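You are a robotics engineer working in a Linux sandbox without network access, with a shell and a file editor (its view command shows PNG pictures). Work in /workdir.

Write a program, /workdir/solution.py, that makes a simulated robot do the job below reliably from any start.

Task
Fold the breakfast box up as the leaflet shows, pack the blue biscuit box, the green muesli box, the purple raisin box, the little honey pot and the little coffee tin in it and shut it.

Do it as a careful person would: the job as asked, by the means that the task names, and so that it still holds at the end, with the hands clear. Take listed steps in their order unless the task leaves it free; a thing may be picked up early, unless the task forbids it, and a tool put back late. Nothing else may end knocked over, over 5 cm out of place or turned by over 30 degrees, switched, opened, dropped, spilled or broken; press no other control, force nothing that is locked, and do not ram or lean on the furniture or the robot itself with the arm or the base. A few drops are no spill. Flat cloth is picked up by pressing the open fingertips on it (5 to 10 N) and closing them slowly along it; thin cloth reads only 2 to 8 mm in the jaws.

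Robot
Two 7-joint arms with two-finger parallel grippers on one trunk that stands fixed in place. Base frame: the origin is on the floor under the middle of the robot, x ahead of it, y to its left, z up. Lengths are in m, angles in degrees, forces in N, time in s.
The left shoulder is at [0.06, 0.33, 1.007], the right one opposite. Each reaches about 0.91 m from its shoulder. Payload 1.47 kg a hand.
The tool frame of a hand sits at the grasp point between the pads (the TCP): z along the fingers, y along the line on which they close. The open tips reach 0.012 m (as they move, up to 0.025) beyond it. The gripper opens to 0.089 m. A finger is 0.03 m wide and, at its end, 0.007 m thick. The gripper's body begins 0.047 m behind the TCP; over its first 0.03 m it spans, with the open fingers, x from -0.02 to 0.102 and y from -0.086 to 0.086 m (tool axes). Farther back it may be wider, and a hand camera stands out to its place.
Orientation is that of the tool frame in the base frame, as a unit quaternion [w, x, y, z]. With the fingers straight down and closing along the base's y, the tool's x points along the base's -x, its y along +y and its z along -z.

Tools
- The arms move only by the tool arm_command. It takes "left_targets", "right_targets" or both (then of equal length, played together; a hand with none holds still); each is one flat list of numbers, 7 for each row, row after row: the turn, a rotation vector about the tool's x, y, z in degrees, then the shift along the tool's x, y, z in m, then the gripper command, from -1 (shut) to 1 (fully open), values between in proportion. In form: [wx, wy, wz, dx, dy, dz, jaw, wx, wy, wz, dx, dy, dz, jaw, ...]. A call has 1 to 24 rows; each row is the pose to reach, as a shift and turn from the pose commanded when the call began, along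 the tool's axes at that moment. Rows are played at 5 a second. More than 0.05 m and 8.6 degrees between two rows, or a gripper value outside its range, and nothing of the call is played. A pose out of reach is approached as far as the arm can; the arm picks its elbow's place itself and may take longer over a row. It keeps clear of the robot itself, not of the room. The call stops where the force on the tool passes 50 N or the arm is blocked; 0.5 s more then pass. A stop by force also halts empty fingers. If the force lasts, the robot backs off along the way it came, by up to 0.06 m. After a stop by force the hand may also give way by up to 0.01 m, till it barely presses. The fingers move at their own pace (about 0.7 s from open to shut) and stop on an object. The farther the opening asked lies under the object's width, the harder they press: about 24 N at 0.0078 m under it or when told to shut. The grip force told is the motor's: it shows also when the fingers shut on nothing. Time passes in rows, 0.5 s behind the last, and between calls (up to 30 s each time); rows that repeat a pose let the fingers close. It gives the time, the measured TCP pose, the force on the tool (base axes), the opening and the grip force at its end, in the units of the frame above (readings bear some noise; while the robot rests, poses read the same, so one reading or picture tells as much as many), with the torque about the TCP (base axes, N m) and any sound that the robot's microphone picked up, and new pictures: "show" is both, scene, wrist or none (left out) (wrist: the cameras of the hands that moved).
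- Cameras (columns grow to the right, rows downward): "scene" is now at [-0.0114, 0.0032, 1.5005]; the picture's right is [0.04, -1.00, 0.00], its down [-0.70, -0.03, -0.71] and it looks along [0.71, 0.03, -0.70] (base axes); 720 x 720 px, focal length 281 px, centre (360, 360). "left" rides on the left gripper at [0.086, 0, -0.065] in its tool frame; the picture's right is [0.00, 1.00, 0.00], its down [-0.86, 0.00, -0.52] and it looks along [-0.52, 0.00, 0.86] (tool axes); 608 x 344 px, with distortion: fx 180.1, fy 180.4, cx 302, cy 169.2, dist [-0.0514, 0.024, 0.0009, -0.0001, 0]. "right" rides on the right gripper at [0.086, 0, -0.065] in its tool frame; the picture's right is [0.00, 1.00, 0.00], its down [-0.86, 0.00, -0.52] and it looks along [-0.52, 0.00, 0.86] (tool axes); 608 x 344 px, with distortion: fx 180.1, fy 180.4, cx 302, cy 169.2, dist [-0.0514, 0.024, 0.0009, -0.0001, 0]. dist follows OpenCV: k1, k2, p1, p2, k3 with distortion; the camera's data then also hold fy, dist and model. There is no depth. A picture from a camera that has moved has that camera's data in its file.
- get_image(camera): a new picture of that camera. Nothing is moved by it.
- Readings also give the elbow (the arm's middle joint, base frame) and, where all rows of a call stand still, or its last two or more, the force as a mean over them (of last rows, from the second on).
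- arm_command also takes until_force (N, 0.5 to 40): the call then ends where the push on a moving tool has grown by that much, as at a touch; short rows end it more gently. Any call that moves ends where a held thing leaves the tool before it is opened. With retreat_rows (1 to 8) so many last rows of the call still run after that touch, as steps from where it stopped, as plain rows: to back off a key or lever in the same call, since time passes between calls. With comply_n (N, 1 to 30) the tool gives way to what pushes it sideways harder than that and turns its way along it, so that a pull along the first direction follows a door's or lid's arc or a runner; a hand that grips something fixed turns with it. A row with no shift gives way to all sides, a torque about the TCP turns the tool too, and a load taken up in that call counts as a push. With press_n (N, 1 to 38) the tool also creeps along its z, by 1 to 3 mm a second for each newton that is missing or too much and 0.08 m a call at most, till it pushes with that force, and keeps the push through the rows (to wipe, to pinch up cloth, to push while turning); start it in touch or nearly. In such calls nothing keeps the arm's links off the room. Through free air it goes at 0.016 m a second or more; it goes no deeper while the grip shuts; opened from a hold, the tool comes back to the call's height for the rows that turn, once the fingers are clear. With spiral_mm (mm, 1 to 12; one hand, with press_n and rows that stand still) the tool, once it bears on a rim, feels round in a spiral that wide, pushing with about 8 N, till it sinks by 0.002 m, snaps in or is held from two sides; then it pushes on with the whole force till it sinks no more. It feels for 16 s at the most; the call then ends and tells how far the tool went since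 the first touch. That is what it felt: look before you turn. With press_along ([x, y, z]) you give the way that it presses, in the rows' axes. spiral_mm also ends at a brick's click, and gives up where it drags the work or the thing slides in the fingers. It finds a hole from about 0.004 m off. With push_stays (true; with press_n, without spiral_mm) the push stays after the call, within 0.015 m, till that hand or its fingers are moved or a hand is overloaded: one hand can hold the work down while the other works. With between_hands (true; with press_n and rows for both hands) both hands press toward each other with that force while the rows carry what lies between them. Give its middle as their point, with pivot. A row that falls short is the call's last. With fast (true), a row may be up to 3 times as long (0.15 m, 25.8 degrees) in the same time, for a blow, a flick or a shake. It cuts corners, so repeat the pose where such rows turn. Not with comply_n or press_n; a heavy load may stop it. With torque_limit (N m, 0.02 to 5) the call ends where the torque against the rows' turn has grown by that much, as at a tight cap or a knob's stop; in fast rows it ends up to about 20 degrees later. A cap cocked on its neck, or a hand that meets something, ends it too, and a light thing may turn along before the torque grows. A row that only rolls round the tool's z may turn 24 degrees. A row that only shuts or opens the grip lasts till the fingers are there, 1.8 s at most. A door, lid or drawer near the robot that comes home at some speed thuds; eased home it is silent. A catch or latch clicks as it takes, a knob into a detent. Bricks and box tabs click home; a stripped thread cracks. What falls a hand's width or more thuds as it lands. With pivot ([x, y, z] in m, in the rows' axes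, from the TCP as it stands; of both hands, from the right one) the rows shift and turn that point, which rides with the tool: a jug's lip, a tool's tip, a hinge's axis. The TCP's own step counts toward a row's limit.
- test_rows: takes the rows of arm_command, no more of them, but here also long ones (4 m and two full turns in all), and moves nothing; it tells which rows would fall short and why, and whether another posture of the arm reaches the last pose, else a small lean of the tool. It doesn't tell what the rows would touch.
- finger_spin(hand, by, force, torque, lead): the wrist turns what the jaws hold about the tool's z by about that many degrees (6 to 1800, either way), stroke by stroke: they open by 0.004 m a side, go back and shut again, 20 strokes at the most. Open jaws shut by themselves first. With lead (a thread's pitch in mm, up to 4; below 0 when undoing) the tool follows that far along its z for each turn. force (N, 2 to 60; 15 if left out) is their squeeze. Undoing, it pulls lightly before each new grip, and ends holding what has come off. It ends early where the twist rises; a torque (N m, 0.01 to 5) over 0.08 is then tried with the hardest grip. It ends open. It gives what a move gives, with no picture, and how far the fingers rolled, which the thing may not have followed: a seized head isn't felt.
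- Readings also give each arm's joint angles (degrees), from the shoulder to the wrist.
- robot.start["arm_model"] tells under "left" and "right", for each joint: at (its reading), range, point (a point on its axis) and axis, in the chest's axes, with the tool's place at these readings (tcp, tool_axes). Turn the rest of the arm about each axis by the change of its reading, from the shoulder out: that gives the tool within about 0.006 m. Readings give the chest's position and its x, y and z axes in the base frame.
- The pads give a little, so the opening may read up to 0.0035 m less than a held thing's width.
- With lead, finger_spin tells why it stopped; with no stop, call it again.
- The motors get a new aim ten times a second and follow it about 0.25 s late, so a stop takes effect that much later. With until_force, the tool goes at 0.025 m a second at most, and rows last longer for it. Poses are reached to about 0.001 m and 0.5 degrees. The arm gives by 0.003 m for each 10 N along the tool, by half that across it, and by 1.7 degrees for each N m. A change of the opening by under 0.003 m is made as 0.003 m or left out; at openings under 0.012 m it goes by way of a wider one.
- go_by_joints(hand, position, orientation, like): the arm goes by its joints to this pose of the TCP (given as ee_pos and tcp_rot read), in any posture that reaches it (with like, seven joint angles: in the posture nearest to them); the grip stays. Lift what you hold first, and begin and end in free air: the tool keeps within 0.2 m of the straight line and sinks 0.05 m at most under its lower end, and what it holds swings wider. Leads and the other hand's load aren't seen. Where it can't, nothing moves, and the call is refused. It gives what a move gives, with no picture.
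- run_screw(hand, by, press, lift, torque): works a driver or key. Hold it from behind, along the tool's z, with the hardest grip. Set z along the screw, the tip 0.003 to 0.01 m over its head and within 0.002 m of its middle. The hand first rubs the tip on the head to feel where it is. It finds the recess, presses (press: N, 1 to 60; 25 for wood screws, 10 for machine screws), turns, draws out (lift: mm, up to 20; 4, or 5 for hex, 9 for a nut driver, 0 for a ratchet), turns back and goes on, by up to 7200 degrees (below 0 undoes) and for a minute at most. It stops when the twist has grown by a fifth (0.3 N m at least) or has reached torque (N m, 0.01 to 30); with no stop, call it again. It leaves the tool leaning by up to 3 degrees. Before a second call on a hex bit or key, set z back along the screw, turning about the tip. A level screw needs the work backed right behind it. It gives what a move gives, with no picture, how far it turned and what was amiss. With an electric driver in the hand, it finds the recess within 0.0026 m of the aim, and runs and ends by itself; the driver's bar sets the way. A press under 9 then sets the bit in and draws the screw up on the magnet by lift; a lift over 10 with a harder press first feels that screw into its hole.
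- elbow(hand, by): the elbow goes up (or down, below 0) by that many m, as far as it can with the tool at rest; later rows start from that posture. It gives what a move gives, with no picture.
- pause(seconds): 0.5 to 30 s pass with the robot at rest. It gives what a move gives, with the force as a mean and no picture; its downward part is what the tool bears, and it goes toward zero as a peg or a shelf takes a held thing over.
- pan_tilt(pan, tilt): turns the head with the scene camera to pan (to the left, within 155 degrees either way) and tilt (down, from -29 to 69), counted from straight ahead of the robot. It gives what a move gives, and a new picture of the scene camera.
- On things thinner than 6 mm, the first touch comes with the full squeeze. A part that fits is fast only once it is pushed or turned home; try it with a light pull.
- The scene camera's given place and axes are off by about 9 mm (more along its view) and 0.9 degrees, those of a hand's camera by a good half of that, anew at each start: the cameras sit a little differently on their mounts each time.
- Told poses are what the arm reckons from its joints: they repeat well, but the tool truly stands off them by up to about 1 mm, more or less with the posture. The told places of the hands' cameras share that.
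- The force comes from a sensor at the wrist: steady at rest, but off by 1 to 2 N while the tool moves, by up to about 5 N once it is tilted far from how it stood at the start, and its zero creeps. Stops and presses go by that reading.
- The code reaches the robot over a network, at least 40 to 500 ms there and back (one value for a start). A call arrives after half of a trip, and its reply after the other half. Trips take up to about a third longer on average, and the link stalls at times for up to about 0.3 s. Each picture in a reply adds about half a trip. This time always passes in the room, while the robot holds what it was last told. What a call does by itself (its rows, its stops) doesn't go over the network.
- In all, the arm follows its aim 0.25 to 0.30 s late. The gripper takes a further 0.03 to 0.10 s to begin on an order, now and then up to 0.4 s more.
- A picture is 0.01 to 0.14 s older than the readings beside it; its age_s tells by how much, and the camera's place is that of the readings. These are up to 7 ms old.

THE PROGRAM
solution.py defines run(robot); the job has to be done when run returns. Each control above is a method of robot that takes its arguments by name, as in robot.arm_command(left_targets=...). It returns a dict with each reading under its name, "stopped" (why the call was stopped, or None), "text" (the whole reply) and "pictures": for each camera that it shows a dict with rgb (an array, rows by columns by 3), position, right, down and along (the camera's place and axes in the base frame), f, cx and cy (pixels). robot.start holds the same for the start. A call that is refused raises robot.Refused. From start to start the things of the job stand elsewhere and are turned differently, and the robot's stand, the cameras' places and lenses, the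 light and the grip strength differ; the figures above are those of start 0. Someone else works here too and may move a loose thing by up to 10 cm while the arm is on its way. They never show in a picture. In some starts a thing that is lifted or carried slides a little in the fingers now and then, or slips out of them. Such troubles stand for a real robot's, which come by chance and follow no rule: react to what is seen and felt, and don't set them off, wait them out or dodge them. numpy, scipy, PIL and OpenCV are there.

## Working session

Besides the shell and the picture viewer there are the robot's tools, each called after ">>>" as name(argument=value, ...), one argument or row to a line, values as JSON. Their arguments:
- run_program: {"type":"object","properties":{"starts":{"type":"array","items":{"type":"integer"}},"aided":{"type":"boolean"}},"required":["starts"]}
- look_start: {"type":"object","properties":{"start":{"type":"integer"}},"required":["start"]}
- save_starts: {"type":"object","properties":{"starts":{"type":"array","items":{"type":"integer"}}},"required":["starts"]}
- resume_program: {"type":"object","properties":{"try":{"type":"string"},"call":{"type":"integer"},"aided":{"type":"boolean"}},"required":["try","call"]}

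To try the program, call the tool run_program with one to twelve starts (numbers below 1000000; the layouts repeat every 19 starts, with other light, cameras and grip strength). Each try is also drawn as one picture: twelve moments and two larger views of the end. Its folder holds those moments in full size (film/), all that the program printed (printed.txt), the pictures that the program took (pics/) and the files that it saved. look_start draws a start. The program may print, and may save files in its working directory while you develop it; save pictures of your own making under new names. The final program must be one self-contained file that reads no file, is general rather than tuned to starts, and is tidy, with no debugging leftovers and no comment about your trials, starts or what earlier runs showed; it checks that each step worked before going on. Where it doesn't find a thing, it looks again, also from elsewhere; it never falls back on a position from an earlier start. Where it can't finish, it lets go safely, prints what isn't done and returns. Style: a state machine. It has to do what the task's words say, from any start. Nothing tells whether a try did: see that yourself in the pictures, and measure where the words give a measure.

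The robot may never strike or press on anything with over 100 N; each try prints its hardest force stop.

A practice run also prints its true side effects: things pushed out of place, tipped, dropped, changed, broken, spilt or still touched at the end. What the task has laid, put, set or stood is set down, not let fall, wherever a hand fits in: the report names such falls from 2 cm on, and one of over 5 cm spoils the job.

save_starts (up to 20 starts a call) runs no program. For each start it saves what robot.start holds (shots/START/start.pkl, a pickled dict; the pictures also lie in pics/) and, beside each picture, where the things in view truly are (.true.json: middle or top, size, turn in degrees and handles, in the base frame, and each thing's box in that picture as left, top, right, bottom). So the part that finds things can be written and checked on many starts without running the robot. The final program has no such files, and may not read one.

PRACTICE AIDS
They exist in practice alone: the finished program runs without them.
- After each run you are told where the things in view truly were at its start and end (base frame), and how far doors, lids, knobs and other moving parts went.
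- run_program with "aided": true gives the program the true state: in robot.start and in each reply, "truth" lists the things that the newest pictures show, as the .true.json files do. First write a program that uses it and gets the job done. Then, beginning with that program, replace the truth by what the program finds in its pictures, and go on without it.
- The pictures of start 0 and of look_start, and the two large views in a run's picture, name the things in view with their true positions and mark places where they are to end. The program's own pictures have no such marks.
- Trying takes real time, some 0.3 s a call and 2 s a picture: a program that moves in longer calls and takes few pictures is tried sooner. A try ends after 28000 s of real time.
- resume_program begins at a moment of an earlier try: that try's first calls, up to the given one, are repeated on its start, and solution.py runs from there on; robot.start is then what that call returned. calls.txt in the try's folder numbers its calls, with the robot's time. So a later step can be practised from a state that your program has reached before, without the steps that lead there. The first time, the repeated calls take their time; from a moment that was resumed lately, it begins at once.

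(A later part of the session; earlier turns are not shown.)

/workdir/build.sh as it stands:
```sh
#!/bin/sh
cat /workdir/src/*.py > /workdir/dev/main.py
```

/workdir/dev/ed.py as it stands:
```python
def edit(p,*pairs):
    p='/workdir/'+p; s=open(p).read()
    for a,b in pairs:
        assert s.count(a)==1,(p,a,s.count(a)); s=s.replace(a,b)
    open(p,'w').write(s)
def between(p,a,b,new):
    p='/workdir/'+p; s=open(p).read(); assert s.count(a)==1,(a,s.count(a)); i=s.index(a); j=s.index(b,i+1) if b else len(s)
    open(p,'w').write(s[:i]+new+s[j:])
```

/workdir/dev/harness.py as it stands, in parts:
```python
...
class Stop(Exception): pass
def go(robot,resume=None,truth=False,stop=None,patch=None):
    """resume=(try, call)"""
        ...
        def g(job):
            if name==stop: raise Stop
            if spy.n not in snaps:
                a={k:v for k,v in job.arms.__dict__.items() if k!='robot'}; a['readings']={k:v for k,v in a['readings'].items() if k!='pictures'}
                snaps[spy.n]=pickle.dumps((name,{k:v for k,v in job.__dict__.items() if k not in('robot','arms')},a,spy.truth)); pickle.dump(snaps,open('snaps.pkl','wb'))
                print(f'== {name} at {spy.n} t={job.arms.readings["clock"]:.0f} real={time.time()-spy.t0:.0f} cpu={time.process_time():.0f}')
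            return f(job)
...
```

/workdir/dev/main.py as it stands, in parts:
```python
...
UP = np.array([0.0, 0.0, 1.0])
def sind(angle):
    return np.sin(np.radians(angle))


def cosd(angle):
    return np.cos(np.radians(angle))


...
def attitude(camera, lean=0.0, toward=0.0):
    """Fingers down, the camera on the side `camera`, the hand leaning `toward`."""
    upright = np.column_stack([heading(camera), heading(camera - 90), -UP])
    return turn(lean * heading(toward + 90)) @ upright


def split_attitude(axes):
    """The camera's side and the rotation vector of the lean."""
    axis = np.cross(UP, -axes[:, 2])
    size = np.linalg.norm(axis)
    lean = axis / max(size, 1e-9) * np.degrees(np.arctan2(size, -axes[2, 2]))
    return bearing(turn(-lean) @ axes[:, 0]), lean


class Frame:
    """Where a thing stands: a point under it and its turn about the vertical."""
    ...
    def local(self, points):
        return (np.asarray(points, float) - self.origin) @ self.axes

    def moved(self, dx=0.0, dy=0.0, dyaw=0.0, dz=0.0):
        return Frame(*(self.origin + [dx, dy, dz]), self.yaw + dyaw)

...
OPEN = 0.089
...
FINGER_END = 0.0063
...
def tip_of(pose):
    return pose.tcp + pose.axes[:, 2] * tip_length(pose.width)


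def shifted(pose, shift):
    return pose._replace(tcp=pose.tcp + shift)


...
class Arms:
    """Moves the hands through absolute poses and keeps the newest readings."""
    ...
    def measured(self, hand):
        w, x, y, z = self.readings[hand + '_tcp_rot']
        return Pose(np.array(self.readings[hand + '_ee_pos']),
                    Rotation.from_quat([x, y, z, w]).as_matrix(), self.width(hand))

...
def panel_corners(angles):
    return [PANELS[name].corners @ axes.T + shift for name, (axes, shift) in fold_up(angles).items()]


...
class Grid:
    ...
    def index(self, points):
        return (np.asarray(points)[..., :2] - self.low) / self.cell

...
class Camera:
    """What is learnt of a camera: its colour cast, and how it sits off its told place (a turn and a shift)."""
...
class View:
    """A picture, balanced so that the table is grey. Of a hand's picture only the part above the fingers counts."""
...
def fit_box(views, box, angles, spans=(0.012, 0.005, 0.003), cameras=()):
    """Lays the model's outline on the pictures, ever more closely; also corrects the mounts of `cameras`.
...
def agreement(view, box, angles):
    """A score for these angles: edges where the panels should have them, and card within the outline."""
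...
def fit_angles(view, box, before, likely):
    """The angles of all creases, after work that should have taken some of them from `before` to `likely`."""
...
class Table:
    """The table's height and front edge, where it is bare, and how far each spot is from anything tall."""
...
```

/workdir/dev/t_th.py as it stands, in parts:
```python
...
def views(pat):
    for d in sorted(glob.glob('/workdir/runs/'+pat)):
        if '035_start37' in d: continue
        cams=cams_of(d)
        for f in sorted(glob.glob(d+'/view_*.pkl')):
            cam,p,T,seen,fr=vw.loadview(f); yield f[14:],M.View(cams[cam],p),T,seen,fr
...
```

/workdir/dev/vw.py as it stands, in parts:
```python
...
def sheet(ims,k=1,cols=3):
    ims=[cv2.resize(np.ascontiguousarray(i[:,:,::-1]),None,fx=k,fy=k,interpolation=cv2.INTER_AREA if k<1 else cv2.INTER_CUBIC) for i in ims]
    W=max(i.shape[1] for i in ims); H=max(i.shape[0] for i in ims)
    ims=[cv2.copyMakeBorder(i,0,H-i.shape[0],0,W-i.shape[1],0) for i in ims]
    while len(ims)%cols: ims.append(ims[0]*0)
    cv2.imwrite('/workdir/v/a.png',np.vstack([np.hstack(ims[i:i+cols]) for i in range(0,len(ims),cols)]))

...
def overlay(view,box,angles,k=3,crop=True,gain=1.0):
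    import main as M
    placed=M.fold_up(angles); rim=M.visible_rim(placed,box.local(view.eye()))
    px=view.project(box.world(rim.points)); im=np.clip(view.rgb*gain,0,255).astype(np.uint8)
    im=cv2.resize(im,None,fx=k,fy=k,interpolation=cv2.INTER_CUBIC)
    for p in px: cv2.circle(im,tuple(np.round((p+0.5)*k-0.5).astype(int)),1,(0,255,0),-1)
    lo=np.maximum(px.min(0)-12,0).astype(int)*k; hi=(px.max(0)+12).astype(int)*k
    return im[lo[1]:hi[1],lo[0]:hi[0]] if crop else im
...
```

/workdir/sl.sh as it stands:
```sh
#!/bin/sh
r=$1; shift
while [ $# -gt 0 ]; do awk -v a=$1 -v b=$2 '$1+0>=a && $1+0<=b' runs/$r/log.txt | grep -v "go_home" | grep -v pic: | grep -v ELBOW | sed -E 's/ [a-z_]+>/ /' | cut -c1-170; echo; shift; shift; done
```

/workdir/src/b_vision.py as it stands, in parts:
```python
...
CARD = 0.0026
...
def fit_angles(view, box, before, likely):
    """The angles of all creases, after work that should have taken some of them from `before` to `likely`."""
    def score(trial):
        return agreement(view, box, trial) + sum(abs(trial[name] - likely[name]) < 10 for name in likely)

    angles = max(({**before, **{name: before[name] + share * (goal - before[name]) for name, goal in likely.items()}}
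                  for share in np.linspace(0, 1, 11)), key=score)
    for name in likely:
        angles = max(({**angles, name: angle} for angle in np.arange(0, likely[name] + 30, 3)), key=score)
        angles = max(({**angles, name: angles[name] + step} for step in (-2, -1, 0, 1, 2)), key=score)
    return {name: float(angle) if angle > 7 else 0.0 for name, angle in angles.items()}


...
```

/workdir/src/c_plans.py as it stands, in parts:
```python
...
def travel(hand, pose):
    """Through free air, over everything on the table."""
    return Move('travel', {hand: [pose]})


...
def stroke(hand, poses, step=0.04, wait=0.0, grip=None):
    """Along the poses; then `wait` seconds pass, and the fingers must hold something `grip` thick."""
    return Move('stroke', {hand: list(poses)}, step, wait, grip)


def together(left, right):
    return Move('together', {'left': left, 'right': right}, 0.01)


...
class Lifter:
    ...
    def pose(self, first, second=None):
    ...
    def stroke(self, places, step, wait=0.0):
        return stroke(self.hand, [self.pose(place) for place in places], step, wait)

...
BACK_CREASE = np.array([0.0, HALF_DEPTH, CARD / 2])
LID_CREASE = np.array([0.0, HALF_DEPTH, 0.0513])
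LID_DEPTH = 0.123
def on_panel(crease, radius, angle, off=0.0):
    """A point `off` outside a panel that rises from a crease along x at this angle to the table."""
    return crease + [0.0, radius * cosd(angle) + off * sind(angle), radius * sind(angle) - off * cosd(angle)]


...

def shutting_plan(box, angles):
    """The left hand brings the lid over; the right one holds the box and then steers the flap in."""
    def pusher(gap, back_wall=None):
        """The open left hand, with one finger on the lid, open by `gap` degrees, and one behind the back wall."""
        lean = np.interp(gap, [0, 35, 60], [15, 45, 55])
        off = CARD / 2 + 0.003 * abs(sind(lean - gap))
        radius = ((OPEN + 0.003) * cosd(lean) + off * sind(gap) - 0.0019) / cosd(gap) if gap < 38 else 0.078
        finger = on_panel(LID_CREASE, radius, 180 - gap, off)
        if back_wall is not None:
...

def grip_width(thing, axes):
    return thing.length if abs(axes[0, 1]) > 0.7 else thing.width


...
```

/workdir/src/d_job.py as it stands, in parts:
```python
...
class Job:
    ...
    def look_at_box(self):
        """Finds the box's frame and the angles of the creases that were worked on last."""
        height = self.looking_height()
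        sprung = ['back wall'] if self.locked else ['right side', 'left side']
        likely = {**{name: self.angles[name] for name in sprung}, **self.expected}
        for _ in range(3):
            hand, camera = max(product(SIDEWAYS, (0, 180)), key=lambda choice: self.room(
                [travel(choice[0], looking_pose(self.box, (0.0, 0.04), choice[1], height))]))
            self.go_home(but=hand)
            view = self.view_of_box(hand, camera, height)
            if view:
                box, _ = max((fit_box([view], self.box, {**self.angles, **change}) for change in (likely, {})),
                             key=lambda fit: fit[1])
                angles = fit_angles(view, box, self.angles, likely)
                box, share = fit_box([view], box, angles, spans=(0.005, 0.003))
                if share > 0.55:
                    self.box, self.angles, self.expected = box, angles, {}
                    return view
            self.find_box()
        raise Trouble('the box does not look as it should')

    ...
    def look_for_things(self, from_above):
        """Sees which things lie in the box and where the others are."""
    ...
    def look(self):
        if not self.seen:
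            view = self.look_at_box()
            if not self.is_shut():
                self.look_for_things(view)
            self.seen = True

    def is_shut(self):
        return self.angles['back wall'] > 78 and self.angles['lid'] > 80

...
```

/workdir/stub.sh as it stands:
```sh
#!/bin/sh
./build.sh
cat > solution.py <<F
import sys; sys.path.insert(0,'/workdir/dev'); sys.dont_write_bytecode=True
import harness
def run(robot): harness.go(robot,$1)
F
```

View /workdir/v/a.png

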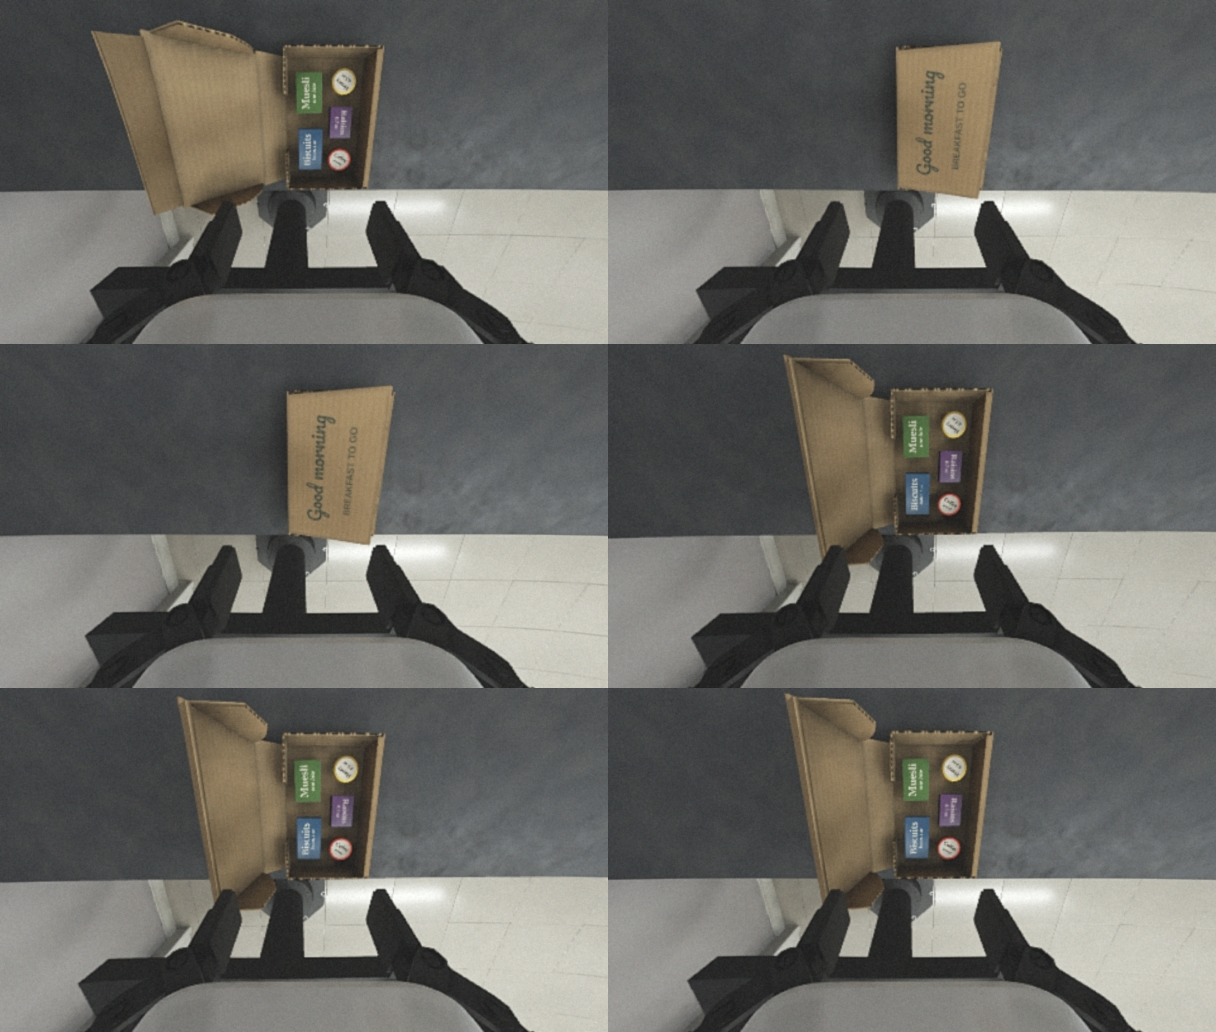

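```bash
cd /workdir && cat > dev/t_x.py <<'E'
import sys,glob,json; sys.path.insert(0,'/workdir/dev'); sys.dont_write_bytecode=True
import main as M,vw,numpy as np,cv2
def load(f,cam):
    p=json.load(open(f+'.json')); p['rgb']=cv2.imread(f+'.png')[:,:,::-1]; return M.View(cam,p)
A={**M.FLAT,**M.FRONT_LOCKED,'right back ear':88,'left back ear':88,'flap':45,'right wing':89,'left wing':89,'back wall':44}
ims=[]
for run,x in (('039_start124',0.54),('039_start116',0.56)):
    cam=M.Camera('right'); fs=[f[:-4] for f in sorted(glob.glob(f'/workdir/runs/{run}/pics/*_right.png'))]
    fs=fs[-2:] if '116' in run else [f for f in fs if f[-9:-6] in('464','489')]
    v=load(fs[0],cam); b=M.Frame(0.559,-0.104,0.74,0); b,s=M.fit_box([v],b,A,(0.03,0.012,0.005,0.003)); a=M.fit_angles(v,b,A,{k:A[k] for k in('back wall','flap','right wing','left wing','right back ear','left back ear')})
    print(fs[0][-12:],b.origin,b.yaw,s,{k:a[k] for k in a if k not in M.FRONT_LOCKED}); ims.append(vw.overlay(v,b,a,2)); 
    v=load(fs[1],cam); L={'back wall':88,'lid':92,'flap':88}; b2,s=M.fit_box([v],b,{**A,**L}); a=M.fit_angles(v,b2,A,L); print(b2.origin,b2.yaw,s,{k:a[k] for k in L})
    best=max(((M.agreement(v,b.moved(0,dy),{**A,'back wall':bw,'lid':l,'flap':f}),dy,bw,l,f) for dy in (-0.006,-0.003,0) for bw in (82,86,90) for l in range(66,96,4) for f in (50,70,90)))
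    print(best); im=vw.overlay(v,b2,a,4,gain=1.2); ims.append(cv2.resize(np.clip(v.rgb*1.2,0,255).astype(np.uint8)[25:204,260:420],None,fx=3,fy=3,interpolation=cv2.INTER_CUBIC))
vw.sheet(ims,1,2)
E
python3 dev/t_x.py
```

```text
cs/464_right [ 0.55118592 -0.09312198  0.74      ] 0.07369194774308283 0.5454294832634934 {'base': 0.0, 'back wall': 60.0, 'lid': 0.0, 'flap': 46.0, 'right back ear': 97.0, 'right wing': 105.0, 'left back ear': 97.0, 'left wing': 82.0}
[ 0.55140162 -0.10489128  0.74      ] 0.09757513488407252 0.46551724137931033 {'back wall': 93.0, 'lid': 79.0, 'flap': 79.0}
(np.float64(254.2149868941312), -0.006, 90, 78, 70)
cs/459_right [ 0.56556877 -0.10152123  0.74      ] 0.09803724870890634 0.5985994187581329 {'base': 0.0, 'back wall': 39.0, 'lid': 0.0, 'flap': 24.0, 'right back ear': 79.0, 'right wing': 87.0, 'left back ear': 83.0, 'left wing': 82.0}
[ 0.56079127 -0.10572102  0.74      ] 1.808688620526192 0.5780346820809249 {'back wall': 86.0, 'lid': 85.0, 'flap': 60.0}
(np.float64(369.54301458939074), 0, 90, 86, 50)
```

View /workdir/v/a.png

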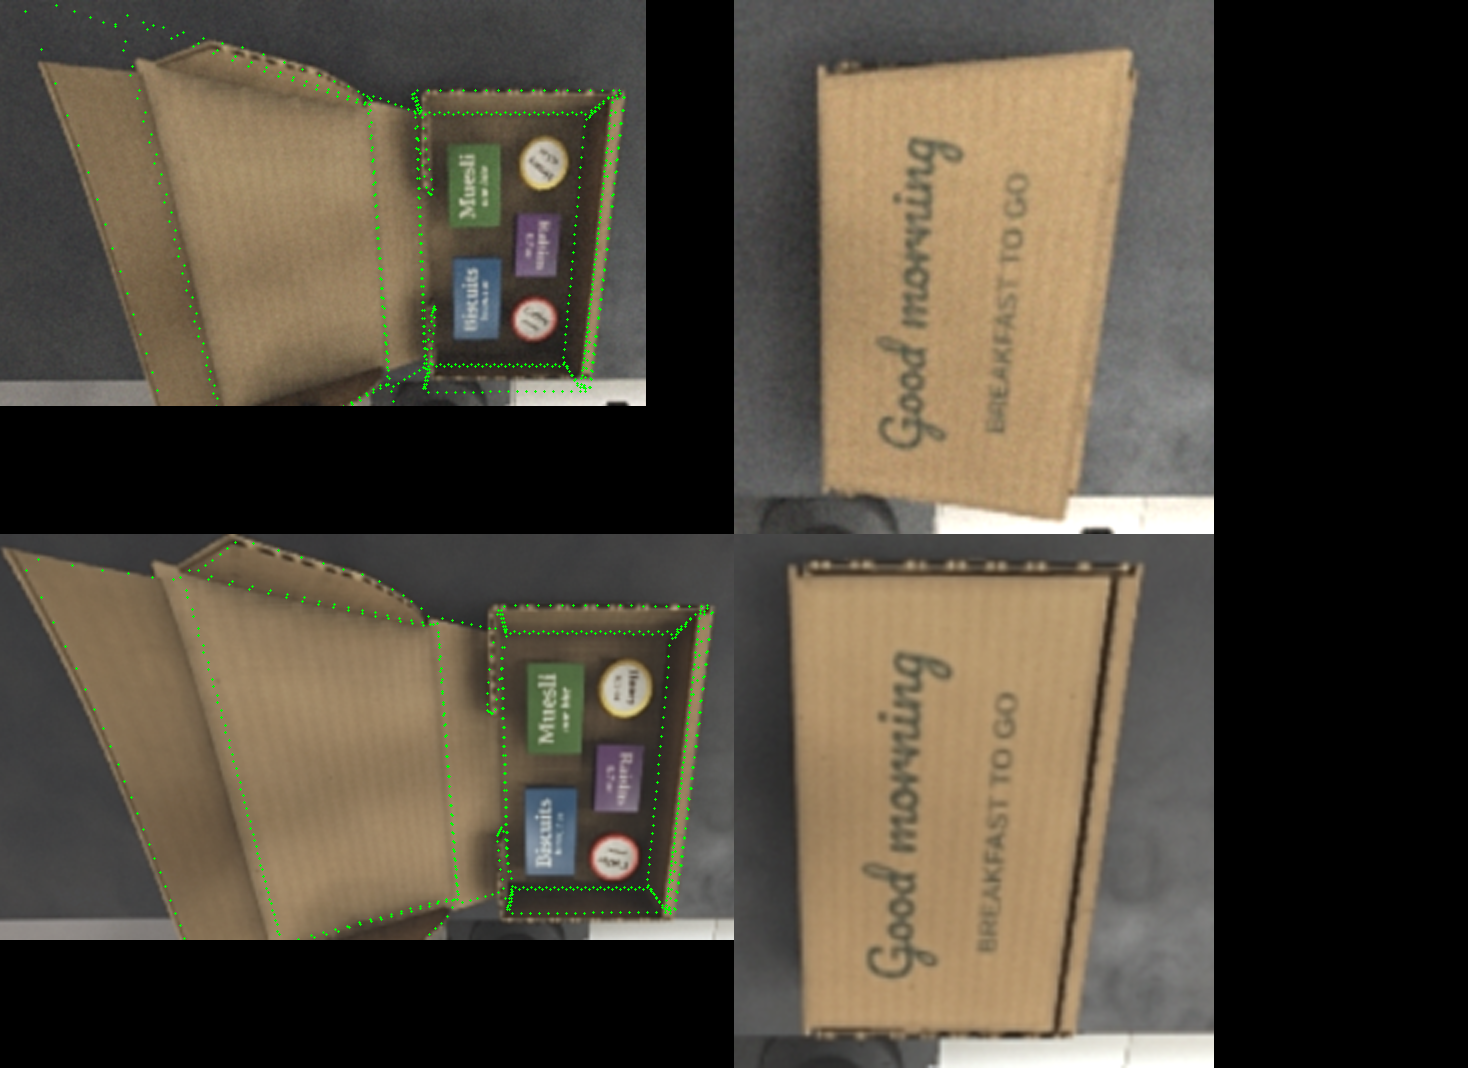

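```bash
cd /workdir && ls runs/039_start124/pics/*.png | head -12 | sed 's/.*\///' | tr '\n' ' '; cat > dev/mksnap.py <<'E'
"""builds a snap for a self-contained run: mksnap RUN CALL x y yaw"""
import sys,glob,json,pickle; sys.path.insert(0,'/workdir/dev'); sys.dont_write_bytecode=True
import main as M,numpy as np,cv2
run,call=sys.argv[1],int(sys.argv[2]); b0=M.Frame(*map(float,sys.argv[3:5]),0.7403,float(sys.argv[5])); b1=M.Frame(*map(float,sys.argv[6:8]),0.7403,float(sys.argv[8]))
cams={n:M.Camera(n) for n in ('scene','left','right')}
def load(f):
    p=json.load(open(f[:-4]+'.json')); p['rgb']=cv2.imread(f)[:,:,::-1]; return M.View(cams[f.split('_')[-1][:-4]],p)
fs=[f for f in sorted(glob.glob(f'/workdir/runs/{run}/pics/*.png')) if '/000_' not in f]
i=next(i for i,f in enumerate(fs) if 'scene' not in f); views=[load(f) for f in fs[i-1:i+7]]; print([f[-13:] for f in fs[i-1:i+7]])
box,_=M.fit_box(views[1:-1],b0,M.FLAT,(0.035,0.02)); box,sh=M.fit_box(views,box,M.FLAT,(0.03,0.02,0.012,0.005,0.003),list(cams.values())); print(box.origin,box.yaw,sh,{n:c.mount.round(4) for n,c in cams.items()})
A={**M.FLAT,**M.FRONT_LOCKED,'right back ear':86,'left back ear':86,'flap':45,'right wing':89,'left wing':89,'back wall':44}
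from collections import Counter
d=dict(cameras=cams,table=M.Table(views[-1],0.7403),box=b1,angles=A,expected={},places={},packed=set(M.THINGS),locked=True,seen=False,tries=Counter())
pickle.dump({call:pickle.dumps(('shutting',d,{},{}))},open(f'/workdir/runs/{run}/snaps.pkl','wb'))
E
python3 dev/mksnap.py 039_start124 420 0.601 -0.032 -82 0.555 -0.1 0
cat > solution.py <<'E'
import sys; sys.path.insert(0,'/workdir/dev'); sys.dont_write_bytecode=True
import harness
def run(robot): harness.go(robot,resume=('039_start124',420) if robot.start['clock']>5 else None,patch=harness.one_lid if robot.start['clock']>5 else None)
E
cat >> dev/harness.py <<'E'
def one_lid(job):
    job.tries['lid']=4
E
```

```text
000_left.png 000_right.png 000_scene.png 004_scene.png 005_scene.png 006_scene.png 018_left.png 020_left.png 023_left.png 031_right.png 035_right.png 038_right.png ['006_scene.png', '/018_left.png', '/020_left.png', '/023_left.png', '031_right.png', '035_right.png', '038_right.png', '041_scene.png']
[ 0.60040459 -0.03048476  0.7403    ] -82.38873219407353 0.9205298013245033 {'scene': array([-0.1762, -0.559 ,  0.5361, -0.002 , -0.0052, -0.0111]), 'left': array([-0.2036,  0.3244,  0.1   ,  0.008 ,  0.0038, -0.0013]), 'right': array([ 0.2771,  0.2449, -0.0665, -0.001 ,  0.0023, -0.016 ])}
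```

>>> resume_program(
  try="039_start124",
  call=420,
  aided=true,
)

```text
start 124: the program ran to its end; ended at 1304 s after 66 calls; force stops 0; side effects: none; picture: runs/040_start124/film.png
truly, at the start (base frame, m): breakfast box middle [0.601, -0.032, 0.741], turned -82.0 degrees; blue biscuit box middle [0.603, 0.197, 0.75], turned 65.0 degrees; breakfast box inside top [0.602, -0.031, 0.743], turned -82.0 degrees; green muesli box middle [0.589, -0.287, 0.75], turned 80.0 degrees; purple raisin box middle [0.811, 0.197, 0.749], turned -107.0 degrees; little honey pot middle [0.716, -0.296, 0.75], turned -3.0 degrees; little coffee tin middle [0.605, 0.285, 0.75], turned -61.0 degrees; breakfast box left front ear middle [0.492, 0.082, 0.741], turned to -0.0 degrees (shut 90.0, open 0.0); breakfast box left side middle [0.584, 0.094, 0.741], turned to 0.0 degrees (shut 90.0, open 0.0); breakfast box left back ear middle [0.675, 0.106, 0.741], turned to 0.0 degrees (shut 90.0, open 0.0); breakfast box front wall middle [0.51, -0.044, 0.741], turned to -0.0 degrees (shut 90.0, open 0.0); breakfast box wall top middle [0.482, -0.048, 0.741], turned to -0.0 degrees (shut 90.0, open 0.0); breakfast box inner wall middle [0.454, -0.051, 0.741], turned to -0.0 degrees (shut 90.0, open 0.0); breakfast box left lid wing middle [0.765, 0.107, 0.741], turned to 0.0 degrees (shut 90.0, open 0.0); breakfast box back wall middle [0.692, -0.02, 0.741], turned to -0.0 degrees (shut 90.0, open 0.0)
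truly, at the end (base frame, m): breakfast box middle [0.561, -0.109, 0.741], turned 0.0 degrees; blue biscuit box middle [0.518, -0.082, 0.753], turned 0.0 degrees; little coffee tin middle [0.5, -0.133, 0.753], turned -121.0 degrees; breakfast box left lid wing middle [0.464, -0.105, 0.795], turned to 89.2 degrees (shut 90.0, open 0.0); breakfast box lid flap middle [0.561, -0.162, 0.812], turned to 90.6 degrees (shut 90.0, open 0.0); breakfast box wall top middle [0.561, -0.173, 0.792], turned to 87.1 degrees (shut 90.0, open 0.0); breakfast box left side middle [0.459, -0.108, 0.767], turned to 89.3 degrees (shut 90.0, open 0.0); breakfast box front wall middle [0.561, -0.176, 0.767], turned to 89.4 degrees (shut 90.0, open 0.0); breakfast box inner wall middle [0.561, -0.169, 0.767], turned to 92.0 degrees (shut 90.0, open 0.0); breakfast box lid middle [0.561, -0.097, 0.811], turned to 75.6 degrees (shut 90.0, open 0.0)
truly, parts that move: breakfast box left front ear turns from 90 (shut) to 0 (open) degrees: -0 at the start, -2.1 to 144.7 on the way, 89.6 at the end; breakfast box left side turns from 90 (shut) to 0 (open) degrees: 0 at the start, 0 to 135.4 on the way, 89.3 at the end; breakfast box left back ear turns from 90 (shut) to 0 (open) degrees: 0 at the start, -2 to 150.8 on the way, 89.3 at the end; breakfast box front wall turns from 90 (shut) to 0 (open) degrees: -0 at the start, -0.1 to 90.7 on the way, 89.4 at the end; breakfast box wall top turns from 90 (shut) to 0 (open) degrees: -0 at the start, -0 to 98 on the way, 87.1 at the end; breakfast box inner wall turns from 90 (shut) to 0 (open) degrees: -0 at the start, -0 to 109.2 on the way, 92 at the end; breakfast box left lid wing turns from 90 (shut) to 0 (open) degrees: 0 at the start,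 0 to 150.7 on the way, 89.2 at the end; breakfast box back wall turns from 90 (shut) to 0 (open) degrees: -0 at the start, -0.5 to 90.5 on the way, 85.6 at the end
```

```bash
cd /workdir; head -34 runs/040_start124/log.txt | cut -c1-230; echo; ./sl.sh 038_start70 420 441 | cut -c1-230
```

```text
421 view_of_box>travel r(-44,40,218) F(0,0,0) w88 box(5,1,1;0,0) BW=42 lbE=88 lfE=90 lW=89 lS=89 FL=44 rW=89 WT=86
422 look_at_box>view_of_box pic:right
   box [ 0.56  -0.099] 0.2 err [-0.4 -0.3] 0.2
423 work>travel r(1,-75,75) F(0,0,0) w7 box(0,0,1;-0,0) FW=89 IW=93 rbE=89 rfE=90 rS=89
424 shutting>work r(1,-68,53) F(0,0,0) w7
425 shutting>work r(1,-65,46) F(-4,-2,12) w8
426 work>travel l(2,287,41) F(1,1,3) w89
427 work>travel l(-1,285,40) F(1,2,5) w90
428 shutting>work l(0,96,89) F(1,1,1) w89 BW=88 LID=5
429 shutting>work l(0,41,68) F(0,1,2) w89 BW=90 lbE=90 LID=49
430 shutting>work r(1,-100,75) F(1,0,0) w7
431 shutting>work r(1,-68,123) F(0,0,0) w25
432 shutting>work r(1,-59,89) F(0,-2,2) w25 BW=87 LID=56 FL=82
433 shutting>work l(1,34,60) F(0,2,2) w89 r(1,-68,62) F(0,-3,2) w25 BW=90 LID=64 FL=86
434 shutting>work r(3,-54,57) F(1,-10,2) w26 box(3,7,1;-0,0) biscuit(-40,32,13;-0,0) FL=104 muesli(50,36,13;1,0) coffee(-58,-17,13;-121,0) honey(66,-18,13;57,0) raisin(4,-17,12;180,0)
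435 shutting>work l(3,35,58) F(-4,13,11) w90 r(3,-55,49) F(2,-11,4) w26 LID=70 FL=98
436 shutting>work r(1,-69,48) F(0,0,0) w26 box(2,0,1;-0,0) biscuit(-41,26,13;-0,0) FL=96 muesli(49,29,13;1,0) coffee(-58,-24,13;-121,0) honey(66,-25,13;57,0) raisin(4,-24,12;180,0)
437 shutting>work r(1,-109,64) F(1,0,0) w26
438 shutting>work l(6,22,63) F(-4,7,26) w90 box(5,-8,1;-0,0) biscuit(-38,19,13;-0,0) BW=86 LID=76 FL=90 muesli(52,21,13;1,0) coffee(-56,-32,13;-121,0) honey(68,-33,13;57,0) raisin(6,-32,12;180,0)
439 work>pause l(6,21,63) F(-3,5,26) w90 r(1,-108,64) F(0,0,0) w26
440 shutting>work l(0,25,121) F(0,0,1) w89 box(1,-10,1;-0,0) biscuit(-42,17,13;-0,0) muesli(48,19,13;1,0) coffee(-60,-33,13;-121,0) honey(65,-35,13;56,0) raisin(3,-34,12;180,0)
== shutting at 440 t=1205 real=121 cpu=4
441 go_home>travel l(-258,520,219) F(0,0,1) w89
442 go_home>travel l(-258,520,219) F(0,0,1) w89
443 go_home>travel l(-258,519,219) F(0,-1,1) w89 ELBOW 26  ## left hand out of reach, approached as far as the arm can: row 1
444 view_of_box>travel r(-44,40,214) F(0,0,0) w89
445 look_at_box>view_of_box pic:right
   box [ 0.56  -0.107] -0.4 err [-0.7  1.5] -0.4 BW=86/86 LID=74/76 FL=81/91
446 go_home>travel r(-257,-315,218) F(0,0,0) w89 box(1,-2,1;0,0)
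447 go_home>travel r(-257,-315,218) F(0,0,0) w89 ELBOW 52  ## right hand out of reach, approached as far as the arm can: row 1
448 searching_views>head_views pic:scene
449 searching_views>head_views pic:scene
450 searching_views>head_views pic:scene
451 searching_views>head_views pic:scene

420 bring_box r(-1,-63,97) F(0,1,0) w34
423 travel r(-45,40,209) F(-1,1,0) w88
425 travel r(0,-75,73) F(0,0,0) w9
426 work r(0,-68,52) F(0,0,1) w9
427 work r(0,-65,47) F(-4,-2,17) w12
428 travel l(0,287,38) F(0,1,2) w90 box(-0,2,1;-0,0)
429 work l(-1,98,89) F(0,0,0) w89 BW=88 LID=5
430 work l(-1,41,68) F(0,1,0) w89 BW=90 LID=49
431 work r(0,-101,74) F(0,0,0) w9 box(-0,-0,1;-0,0)
432 work r(0,-68,123) F(0,0,1) w25
433 work r(0,-59,89) F(-1,-2,3) w25 box(-0,3,1;-0,0) BW=87 LID=56 FL=81
434 work l(0,35,59) F(-1,3,0) w89 r(0,-68,60) F(-1,-2,2) w25 BW=90 LID=65 FL=84
435 work r(1,-53,56) F(0,-8,2) w26 box(1,7,1;-0,0) biscuit(-40,32,13;-179,0) FL=105 muesli(49,31,13;-0,0) coffee(-59,-17,13;46,0) honey(64,-20,13;-51,0) raisin(4,-15,12;-
436 work l(2,35,54) F(-1,9,4) w90 r(1,-54,46) F(0,-9,1) w27 LID=73 FL=100
437 work r(-1,-69,46) F(0,0,0) w25 box(-0,-0,1;-0,0) biscuit(-41,26,13;-179,0) FL=98 muesli(48,24,13;-0,0) coffee(-60,-23,13;45,0) honey(63,-28,13;-51,0) raisin(3,-22,12;
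438 work r(0,-109,63) F(-1,0,0) w25
439 work l(-1,26,41) F(-1,1,2) w89 box(-2,-4,1;-0,0) biscuit(-42,22,13;-179,0) BW=87 LID=92 FL=87 muesli(47,20,13;-0,0) coffee(-62,-27,13;45,0) honey(61,-32,13;-52,0) rai
440 pause l(0,26,40) F(0,0,1) w89 r(0,-109,63) F(0,0,0) w25
441 work l(0,26,120) F(0,0,-1) w89
```

```bash
cd /workdir && python3 - <<'E'
import sys; sys.path.insert(0,'dev'); from ed import *
between('src/c_plans.py','def shutting_plan(','def grip_width(','''HORN = 0.032


def shutting_plan(box, angles):
    """The left hand brings the lid over; the right one holds the box and then steers the flap in."""
    def pusher(gap, back_wall=None):
        """The open left hand, with one finger on the lid, open by `gap` degrees, and one behind the back wall.

        With `back_wall` the wall has only come up to that angle yet.
        """
        lean = np.interp(gap, [0, 35, 60], [15, 45, 55])
        off = CARD / 2 + 0.003 * abs(sind(lean - gap))
        radius = ((OPEN + 0.003) * cosd(lean) + off * sind(gap) - 0.0019) / cosd(gap) if gap < 38 else 0.078
        finger = on_panel(LID_CREASE, radius, 180 - gap, off)
        if back_wall is not None:
            slope = back_wall + 90 - gap
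            finger = on_panel(on_panel(BACK_CREASE, 0.05, back_wall), np.interp(slope, [60, 90], [0.102, 0.078]),
                              slope, 0.003)
        return box.pose(finger - (OPEN / 2 + 0.003) * np.array([0, -cosd(lean), sind(lean)]),
                        attitude(0, lean, 90), OPEN)

    def horn(y, z):
        """The right hand, low and a little open, with its upper fingertip at (y, z).

        The lower fingertip comes to rest against the front wall, which keeps the upper one well inside it.
        """
        return box.pose([0, y, z] - (HORN / 2 + FINGER_END) * np.array([0, cosd(62), sind(62)]),
                        attitude(0, 62, -90), HORN)

    def on_flap(gap, fold):
        return horn(*on_panel(on_panel(LID_CREASE, LID_DEPTH, 180 - gap), 0.033, 180 - gap + fold, CARD / 2)[1:])

    def on_wall(*places):
        return [box.pose([0, y, z], attitude(0, 55, -90), 0.008) for y, z in places]

    def folding(gap):
        return [stroke('right', [horn(-0.1, 0.15), on_flap(gap, 25)]),
                stroke('right', [on_flap(gap, fold) for fold in np.linspace(25, 92, 8)], 0.01)]

    if angles['back wall'] + angles['lid'] > 145:
        moves = [travel('left', shifted(pusher(27), 0.03 * (box.axes[:, 1] + UP))), stroke('left', [pusher(27)], 0.005),
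                 travel('right', horn(-0.12, 0.15)), *folding(27)]
    else:
        start, wide, lowering = angles['back wall'] - 10, max(40, 90 - angles['lid']), np.linspace(40, 27, 10)
        moves = [travel('right', *on_wall((-0.075, 0.075))), stroke('right', on_wall((-0.068, 0.0525)), 0.01),
                 stroke('right', on_wall((-0.065, 0.049), (-0.065, 0.040)), 0.003),
                 travel('left', shifted(pusher(wide, start), 0.06 * box.axes[:, 1])),
                 stroke('left', [pusher(wide, angle) for angle in np.linspace(start, 90, 10)], 0.02),
                 stroke('left', [pusher(gap) for gap in np.linspace(wide, 40, 14)], 0.01),
                 stroke('right', on_wall((-0.07, 0.054), (-0.1, 0.075)), 0.005), *folding(40),
                 together([pusher(gap) for gap in lowering], [on_flap(gap, 92) for gap in lowering])]
    tucking, inside = np.linspace(27, 15, 13), -0.0498 + HORN * cosd(62)
    return moves + [stroke('right', [horn(-0.055, 0.073), horn(inside, 0.073)], 0.003),
                    together([pusher(gap) for gap in tucking],
                             [horn(inside, np.interp(gap, [18, 27], [0.064, 0.073])) for gap in tucking]),
                    stroke('right', [horn(-0.06, 0.064)], 0.004), stroke('right', [horn(-0.1, 0.08)], 0.02),
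                    stroke('left', [pusher(gap) for gap in np.linspace(15, 0, 10)], 0.005, wait=8),
                    stroke('left', [shifted(pusher(0), rise * UP) for rise in (0.005, 0.02, 0.08)], 0.01)]


''')
edit('src/b_vision.py',("""    for name in likely:
        angles = max(({**angles, name: angle}""","""    if 'lid' in likely:
        angles = max([angles] + [{**angles, 'back wall': wall, 'lid': lid, 'flap': flap} for wall, lid, flap in product(
            range(32, 90, 7), range(12, 80, 7), (55, 85))], key=score)
    for name in likely:
        angles = max(({**angles, name: angle}"""))
edit('src/d_job.py',("""        sprung = ['back wall'] if self.locked else ['right side', 'left side']
""","""        sprung = ['back wall'] if self.locked else ['right side', 'left side']
        sprung += ['lid', 'flap'] if self.angles['lid'] else []
"""),("""            if not self.is_shut():
                self.look_for_things(view)""","""            if self.angles['back wall'] + self.angles['lid'] < 115:
                self.look_for_things(view)"""))
E
cat >> dev/harness.py <<'E'
def horns(*ws):
    def patch(job):
        sp=M.shutting_plan
        def plan(box,angles):
            M.HORN=ws[min(job.tries['lid'],len(ws)-1)]; return sp(box,angles)
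        M.shutting_plan=plan
    return patch
E
./stub.sh "resume=('039_start124',420),patch=harness.horns(0.032)"
```

```text
(no output)
```

>>> resume_program(
  try="039_start124",
  call=420,
  aided=true,
)

```text
start 124: the program ran to its end; ended at 1223 s after 27 calls; force stops 0; side effects: none; picture: runs/041_start124/film.png
truly, at the start (base frame, m): breakfast box middle [0.601, -0.032, 0.741], turned -82.0 degrees; blue biscuit box middle [0.603, 0.197, 0.75], turned 65.0 degrees; breakfast box inside top [0.602, -0.031, 0.743], turned -82.0 degrees; green muesli box middle [0.589, -0.287, 0.75], turned 80.0 degrees; purple raisin box middle [0.811, 0.197, 0.749], turned -107.0 degrees; little honey pot middle [0.716, -0.296, 0.75], turned -3.0 degrees; little coffee tin middle [0.605, 0.285, 0.75], turned -61.0 degrees; breakfast box left front ear middle [0.492, 0.082, 0.741], turned to -0.0 degrees (shut 90.0, open 0.0); breakfast box left side middle [0.584, 0.094, 0.741], turned to 0.0 degrees (shut 90.0, open 0.0); breakfast box left back ear middle [0.675, 0.106, 0.741], turned to 0.0 degrees (shut 90.0, open 0.0); breakfast box front wall middle [0.51, -0.044, 0.741], turned to -0.0 degrees (shut 90.0, open 0.0); breakfast box wall top middle [0.482, -0.048, 0.741], turned to -0.0 degrees (shut 90.0, open 0.0); breakfast box inner wall middle [0.454, -0.051, 0.741], turned to -0.0 degrees (shut 90.0, open 0.0); breakfast box left lid wing middle [0.765, 0.107, 0.741], turned to 0.0 degrees (shut 90.0, open 0.0); breakfast box back wall middle [0.692, -0.02, 0.741], turned to -0.0 degrees (shut 90.0, open 0.0)
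truly, at the end (base frame, m): breakfast box middle [0.56, -0.103, 0.741], turned 0.0 degrees; little coffee tin middle [0.5, -0.127, 0.753], turned -121.0 degrees; breakfast box wall top middle [0.56, -0.166, 0.792], turned to 86.0 degrees (shut 90.0, open 0.0); breakfast box left side middle [0.459, -0.102, 0.767], turned to 89.3 degrees (shut 90.0, open 0.0); breakfast box left lid wing middle [0.463, -0.098, 0.773], turned to 88.9 degrees (shut 90.0, open 0.0); breakfast box front wall middle [0.56, -0.169, 0.767], turned to 89.4 degrees (shut 90.0, open 0.0); breakfast box inner wall middle [0.56, -0.162, 0.767], turned to 93.1 degrees (shut 90.0, open 0.0); breakfast box lid flap middle [0.56, -0.158, 0.772], turned to 87.4 degrees (shut 90.0, open 0.0)
truly, parts that move: breakfast box left front ear turns from 90 (shut) to 0 (open) degrees: -0 at the start, -0 to -0 on the way, -0 at the end; breakfast box left side turns from 90 (shut) to 0 (open) degrees: 0 at the start, 0 to 89.3 on the way, 89.3 at the end; breakfast box left back ear turns from 90 (shut) to 0 (open) degrees: 0 at the start, 0 to 90.1 on the way, 89.4 at the end; breakfast box front wall turns from 90 (shut) to 0 (open) degrees: -0 at the start, -0 to 90.5 on the way, 89.4 at the end; breakfast box wall top turns from 90 (shut) to 0 (open) degrees: -0 at the start, -0 to 86.1 on the way, 86 at the end; breakfast box inner wall turns from 90 (shut) to 0 (open) degrees: -0 at the start, -0 to 93.1 on the way, 93.1 at the end; breakfast box left lid wing turns from 90 (shut) to 0 (open) degrees: 0 at the start, 0 to 89.3 on the way, 88.9 at the end; breakfast box back wall turns from 90 (shut) to 0 (open) degrees: -0 at the start, -0 to 90.5 on the way, 87.4 at the end
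```

```bash
cd /workdir; cat > sh.sh <<'E'
#!/bin/sh
grep -vE "go_home|view_of_box|pic:" $(ls -d runs/* | tail -1)/log.txt | sed -E 's/ (biscuit|muesli|coffee|honey|raisin)\([^)]*\)//g; s/shutting>work //' | cut -c1-200
E
chmod +x sh.sh; ./sh.sh
```

```text
   box [ 0.56  -0.099] 0.2 err [-0.3 -0.5] 0.2
423 work>travel r(1,-75,75) F(1,0,0) w7 box(0,0,1;-0,0) FW=89 rbE=89 rS=89
424 r(1,-69,53) F(0,0,0) w7
425 r(2,-65,46) F(-4,-2,11) w8
426 work>travel l(2,286,41) F(1,1,4) w89
427 work>travel l(0,285,41) F(1,1,4) w89
428 l(-1,97,90) F(0,0,1) w89 BW=88 LID=5
429 l(0,40,68) F(0,2,2) w89 BW=90 lbE=90 LID=49
430 r(1,-100,76) F(0,0,0) w7
431 r(1,-70,121) F(0,0,0) w32
432 r(1,-60,86) F(1,-3,2) w32 box(1,2,1;-0,0) BW=87 LID=55 FL=82
433 l(0,34,60) F(0,3,2) w89 r(1,-69,58) F(0,-3,2) w32 BW=90 LID=64 FL=85
434 r(3,-53,54) F(1,-10,2) w32 box(3,6,1;-0,0) FL=110
435 l(2,35,53) F(-1,10,3) w89 r(2,-53,44) F(0,-10,0) w34 box(3,8,1;-0,0) LID=74 FL=100
436 r(1,-70,45) F(0,0,0) w31 box(1,0,1;-0,0) FL=97
437 r(1,-110,61) F(0,0,0) w31
438 l(0,25,42) F(0,0,3) w89 box(0,-4,1;-0,0) BW=87 LID=92 FL=88
439 work>pause l(-1,25,41) F(0,-1,2) w89 r(1,-110,60) F(0,0,0) w31
440 l(-1,25,121) F(0,-1,1) w89
== shutting at 440 t=1205 real=71 cpu=2
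   box [ 0.561 -0.103] -0.2 err [ 0.6 -0. ] -0.2 BW=86/87 LID=93/92 FL=50/87
The box is folded, packed and shut.
end t=1222 real=86 cpu=4
```

```bash
cd /workdir && cat >> dev/harness.py <<'E'
def fine(*ws):
    def patch(job):
        horns(*ws)(job); mb=job.arms.move_both
        def move_both(l,r,step):
            if len(l)!=13: return mb(l,r,step)
            for i in range(0,13,2):
                mb(l[max(0,i-1):i+1],r[max(0,i-1):i+1],step); T=job.robot.truth; g=lambda n:T['breakfast box '+n]; t=T['breakfast box']; b=M.Frame(*t['centre'][:2],0.74,t['yaw'])
                p=job.arms.measured('right'); up=b.local(M.tip_of(p)+p.axes[:,1]*np.sign(p.axes[2,1])*(p.width/2+M.FINGER_END))*1000
                A={**job.angles,'back wall':g('back wall')['now'],'lid':g('lid')['now'],'flap':g('lid flap')['now']}; c=M.panel_corners(A)[list(M.PANELS).index('flap')]*1000
                print('      ',[A[k] for k in('back wall','lid','flap')],'finger',up[1:].round(1),'hinge',c[0,1:].round(1),'tip',c[2,1:].round(1),'mid',c[:,1:].mean(0).round(1),(b.local(g('lid flap')['centre'])[1:]*1000).round(1),'lean',np.round(M.split_attitude(p.axes)[1],1))
        job.arms.move_both=move_both
    return patch
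E
./stub.sh "resume=('039_start124',420),patch=harness.fine(0.032)"
```

```text
(no output)
```

>>> resume_program(
  try="039_start124",
  call=420,
  aided=true,
)

```text
start 124: the program ran to its end; ended at 1211 s after 26 calls; force stops 0; side effects: none; picture: runs/042_start124/film.png
truly, at the start (base frame, m): breakfast box middle [0.601, -0.032, 0.741], turned -82.0 degrees; blue biscuit box middle [0.603, 0.197, 0.75], turned 65.0 degrees; breakfast box inside top [0.602, -0.031, 0.743], turned -82.0 degrees; green muesli box middle [0.589, -0.287, 0.75], turned 80.0 degrees; purple raisin box middle [0.811, 0.197, 0.749], turned -107.0 degrees; little honey pot middle [0.716, -0.296, 0.75], turned -3.0 degrees; little coffee tin middle [0.605, 0.285, 0.75], turned -61.0 degrees; breakfast box left front ear middle [0.492, 0.082, 0.741], turned to -0.0 degrees (shut 90.0, open 0.0); breakfast box left side middle [0.584, 0.094, 0.741], turned to 0.0 degrees (shut 90.0, open 0.0); breakfast box left back ear middle [0.675, 0.106, 0.741], turned to 0.0 degrees (shut 90.0, open 0.0); breakfast box front wall middle [0.51, -0.044, 0.741], turned to -0.0 degrees (shut 90.0, open 0.0); breakfast box wall top middle [0.482, -0.048, 0.741], turned to -0.0 degrees (shut 90.0, open 0.0); breakfast box inner wall middle [0.454, -0.051, 0.741], turned to -0.0 degrees (shut 90.0, open 0.0); breakfast box left lid wing middle [0.765, 0.107, 0.741], turned to 0.0 degrees (shut 90.0, open 0.0); breakfast box back wall middle [0.692, -0.02, 0.741], turned to -0.0 degrees (shut 90.0, open 0.0)
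truly, at the end (base frame, m): breakfast box middle [0.561, -0.101, 0.741], turned 0.0 degrees; little coffee tin middle [0.501, -0.126, 0.753], turned -120.0 degrees; breakfast box wall top middle [0.562, -0.165, 0.792], turned to 86.1 degrees (shut 90.0, open 0.0); breakfast box front wall middle [0.562, -0.168, 0.767], turned to 89.4 degrees (shut 90.0, open 0.0); breakfast box inner wall middle [0.562, -0.161, 0.767], turned to 93.0 degrees (shut 90.0, open 0.0); breakfast box lid middle [0.561, -0.094, 0.792], turned to 91.8 degrees (shut 90.0, open 0.0); breakfast box lid flap middle [0.562, -0.157, 0.773], turned to 87.8 degrees (shut 90.0, open 0.0); breakfast box back wall middle [0.561, -0.034, 0.767], turned to 87.4 degrees (shut 90.0, open 0.0); breakfast box left back ear middle [0.487, -0.038, 0.767], turned to 89.4 degrees (shut 90.0, open 0.0); breakfast box left lid wing middle [0.464, -0.098, 0.774], turned to 89.1 degrees (shut 90.0, open 0.0); breakfast box left side middle [0.459, -0.102, 0.767], turned to 89.3 degrees (shut 90.0, open 0.0); breakfast box right side middle [0.663, -0.101, 0.767], turned to 89.2 degrees (shut 90.0, open 0.0); box leaflet middle [0.885, -0.382, 0.873], turned -86.0 degrees
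truly, parts that move: breakfast box left front ear turns from 90 (shut) to 0 (open) degrees: -0 at the start, -0 to -0 on the way, -0 at the end; breakfast box left side turns from 90 (shut) to 0 (open) degrees: 0 at the start, 0 to 89.3 on the way, 89.3 at the end; breakfast box left back ear turns from 90 (shut) to 0 (open) degrees: 0 at the start, 0 to 90.1 on the way, 89.4 at the end; breakfast box front wall turns from 90 (shut) to 0 (open) degrees: -0 at the start, -0 to 90.5 on the way, 89.4 at the end; breakfast box wall top turns from 90 (shut) to 0 (open) degrees: -0 at the start, -0 to 86.2 on the way, 86.1 at the end; breakfast box inner wall turns from 90 (shut) to 0 (open) degrees: -0 at the start, -0 to 93.1 on the way, 93 at the end; breakfast box left lid wing turns from 90 (shut) to 0 (open) degrees: 0 at the start, 0 to 89.3 on the way, 89.1 at the end; breakfast box back wall turns from 90 (shut) to 0 (open) degrees: -0 at the start, -0 to 90.5 on the way, 87.4 at the end
```

```bash
cd /workdir && ./sh.sh | tail -26
```

```text
       [90.5, 66.6, 105.6] finger [-49.1  70.5] hinge [-47.1  99.1] tip [-52.4  57.9] mid [-49.8  78.5] [-49.  79.] lean [61.5 -0.6  0. ]
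438 l(3,36,57) F(-1,9,3) w89 r(2,-54,48) F(0,-10,2) w33 LID=68 FL=103
       [90.5, 68.4, 103.2] finger [-49.3  68.6] hinge [-48.6  95.5] tip [-54.3  54.4] mid [-51.4  74.9] [-51.  75.] lean [61.5 -0.6  0. ]
439 l(3,36,56) F(-1,9,3) w89 r(2,-54,46) F(0,-10,2) w33 LID=70 FL=101
       [90.5, 70.3, 101.3] finger [-50.1  66.1] hinge [-50.   91.6] tip [-55.7  50.5] mid [-52.8  71.1] [-53.  71.] lean [61.5 -0.6  0. ]
440 l(3,35,55) F(1,9,3) w89 r(2,-54,44) F(1,-10,1) w33 LID=72
       [90.5, 71.9, 100.3] finger [-50.2  64.8] hinge [-51.1  88.4] tip [-56.4  47.2] mid [-53.7  67.8] [-54.  68.] lean [61.5 -0.6  0. ]
441 l(3,34,54) F(-2,10,4) w89 r(3,-54,44) F(1,-10,0) w33 LID=74
       [90.5, 73.5, 100.1] finger [-50.4  64.8] hinge [-52.1  85.1] tip [-56.3  43.8] mid [-54.2  64.5] [-54.  65.] lean [61.5 -0.6  0. ]
442 r(1,-71,44) F(0,0,0) w32 box(1,-1,1;-0,0) FL=97
443 r(1,-110,61) F(1,0,0) w32 BW=88 LID=75
444 l(1,24,42) F(0,0,3) w89 LID=92 FL=88
445 work>pause l(0,24,42) F(0,-1,2) w89 r(1,-110,60) F(0,0,0) w32
446 l(0,26,121) F(0,0,1) w89
Traceback (most recent call last):
  File "/workdir/dev/harness.py", line 44, in go
    try: M.run(spy)
         ~~~~~^^^^^
  File "/workdir/dev/main.py", line 1869, in run
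    state = state(job)
  File "/workdir/dev/harness.py", line 22, in g
    snaps[spy.n]=pickle.dumps((name,{k:v for k,v in job.__dict__.items() if k not in('robot','arms')},a,spy.truth)); pickle.dump(snaps,open('snaps.pkl','wb'))
                 ~~~~~~~~~~~~^^^^^^^^^^^^^^^^^^^^^^^^^^^^^^^^^^^^^^^^^^^^^^^^^^^^^^^^^^^^^^^^^^^^^^^^^^^^^^^^^^^^^^
AttributeError: Can't get local object 'fine.<locals>.patch.<locals>.move_both'

end t=1211 real=189 cpu=2
```

```bash
cd /workdir && sed -i 's/-0.0498 + HORN/-0.046 + HORN/' src/c_plans.py && python3 - <<'E'
import sys; sys.path.insert(0,'dev'); from ed import *
edit('dev/harness.py',("        job.arms.move_both=move_both\n","        M.Arms.move_both=lambda self,*a:move_both(*a)\n"))
E
./stub.sh "resume=('039_start124',420),patch=harness.fine(0.036)"
```

```text
(no output)
```

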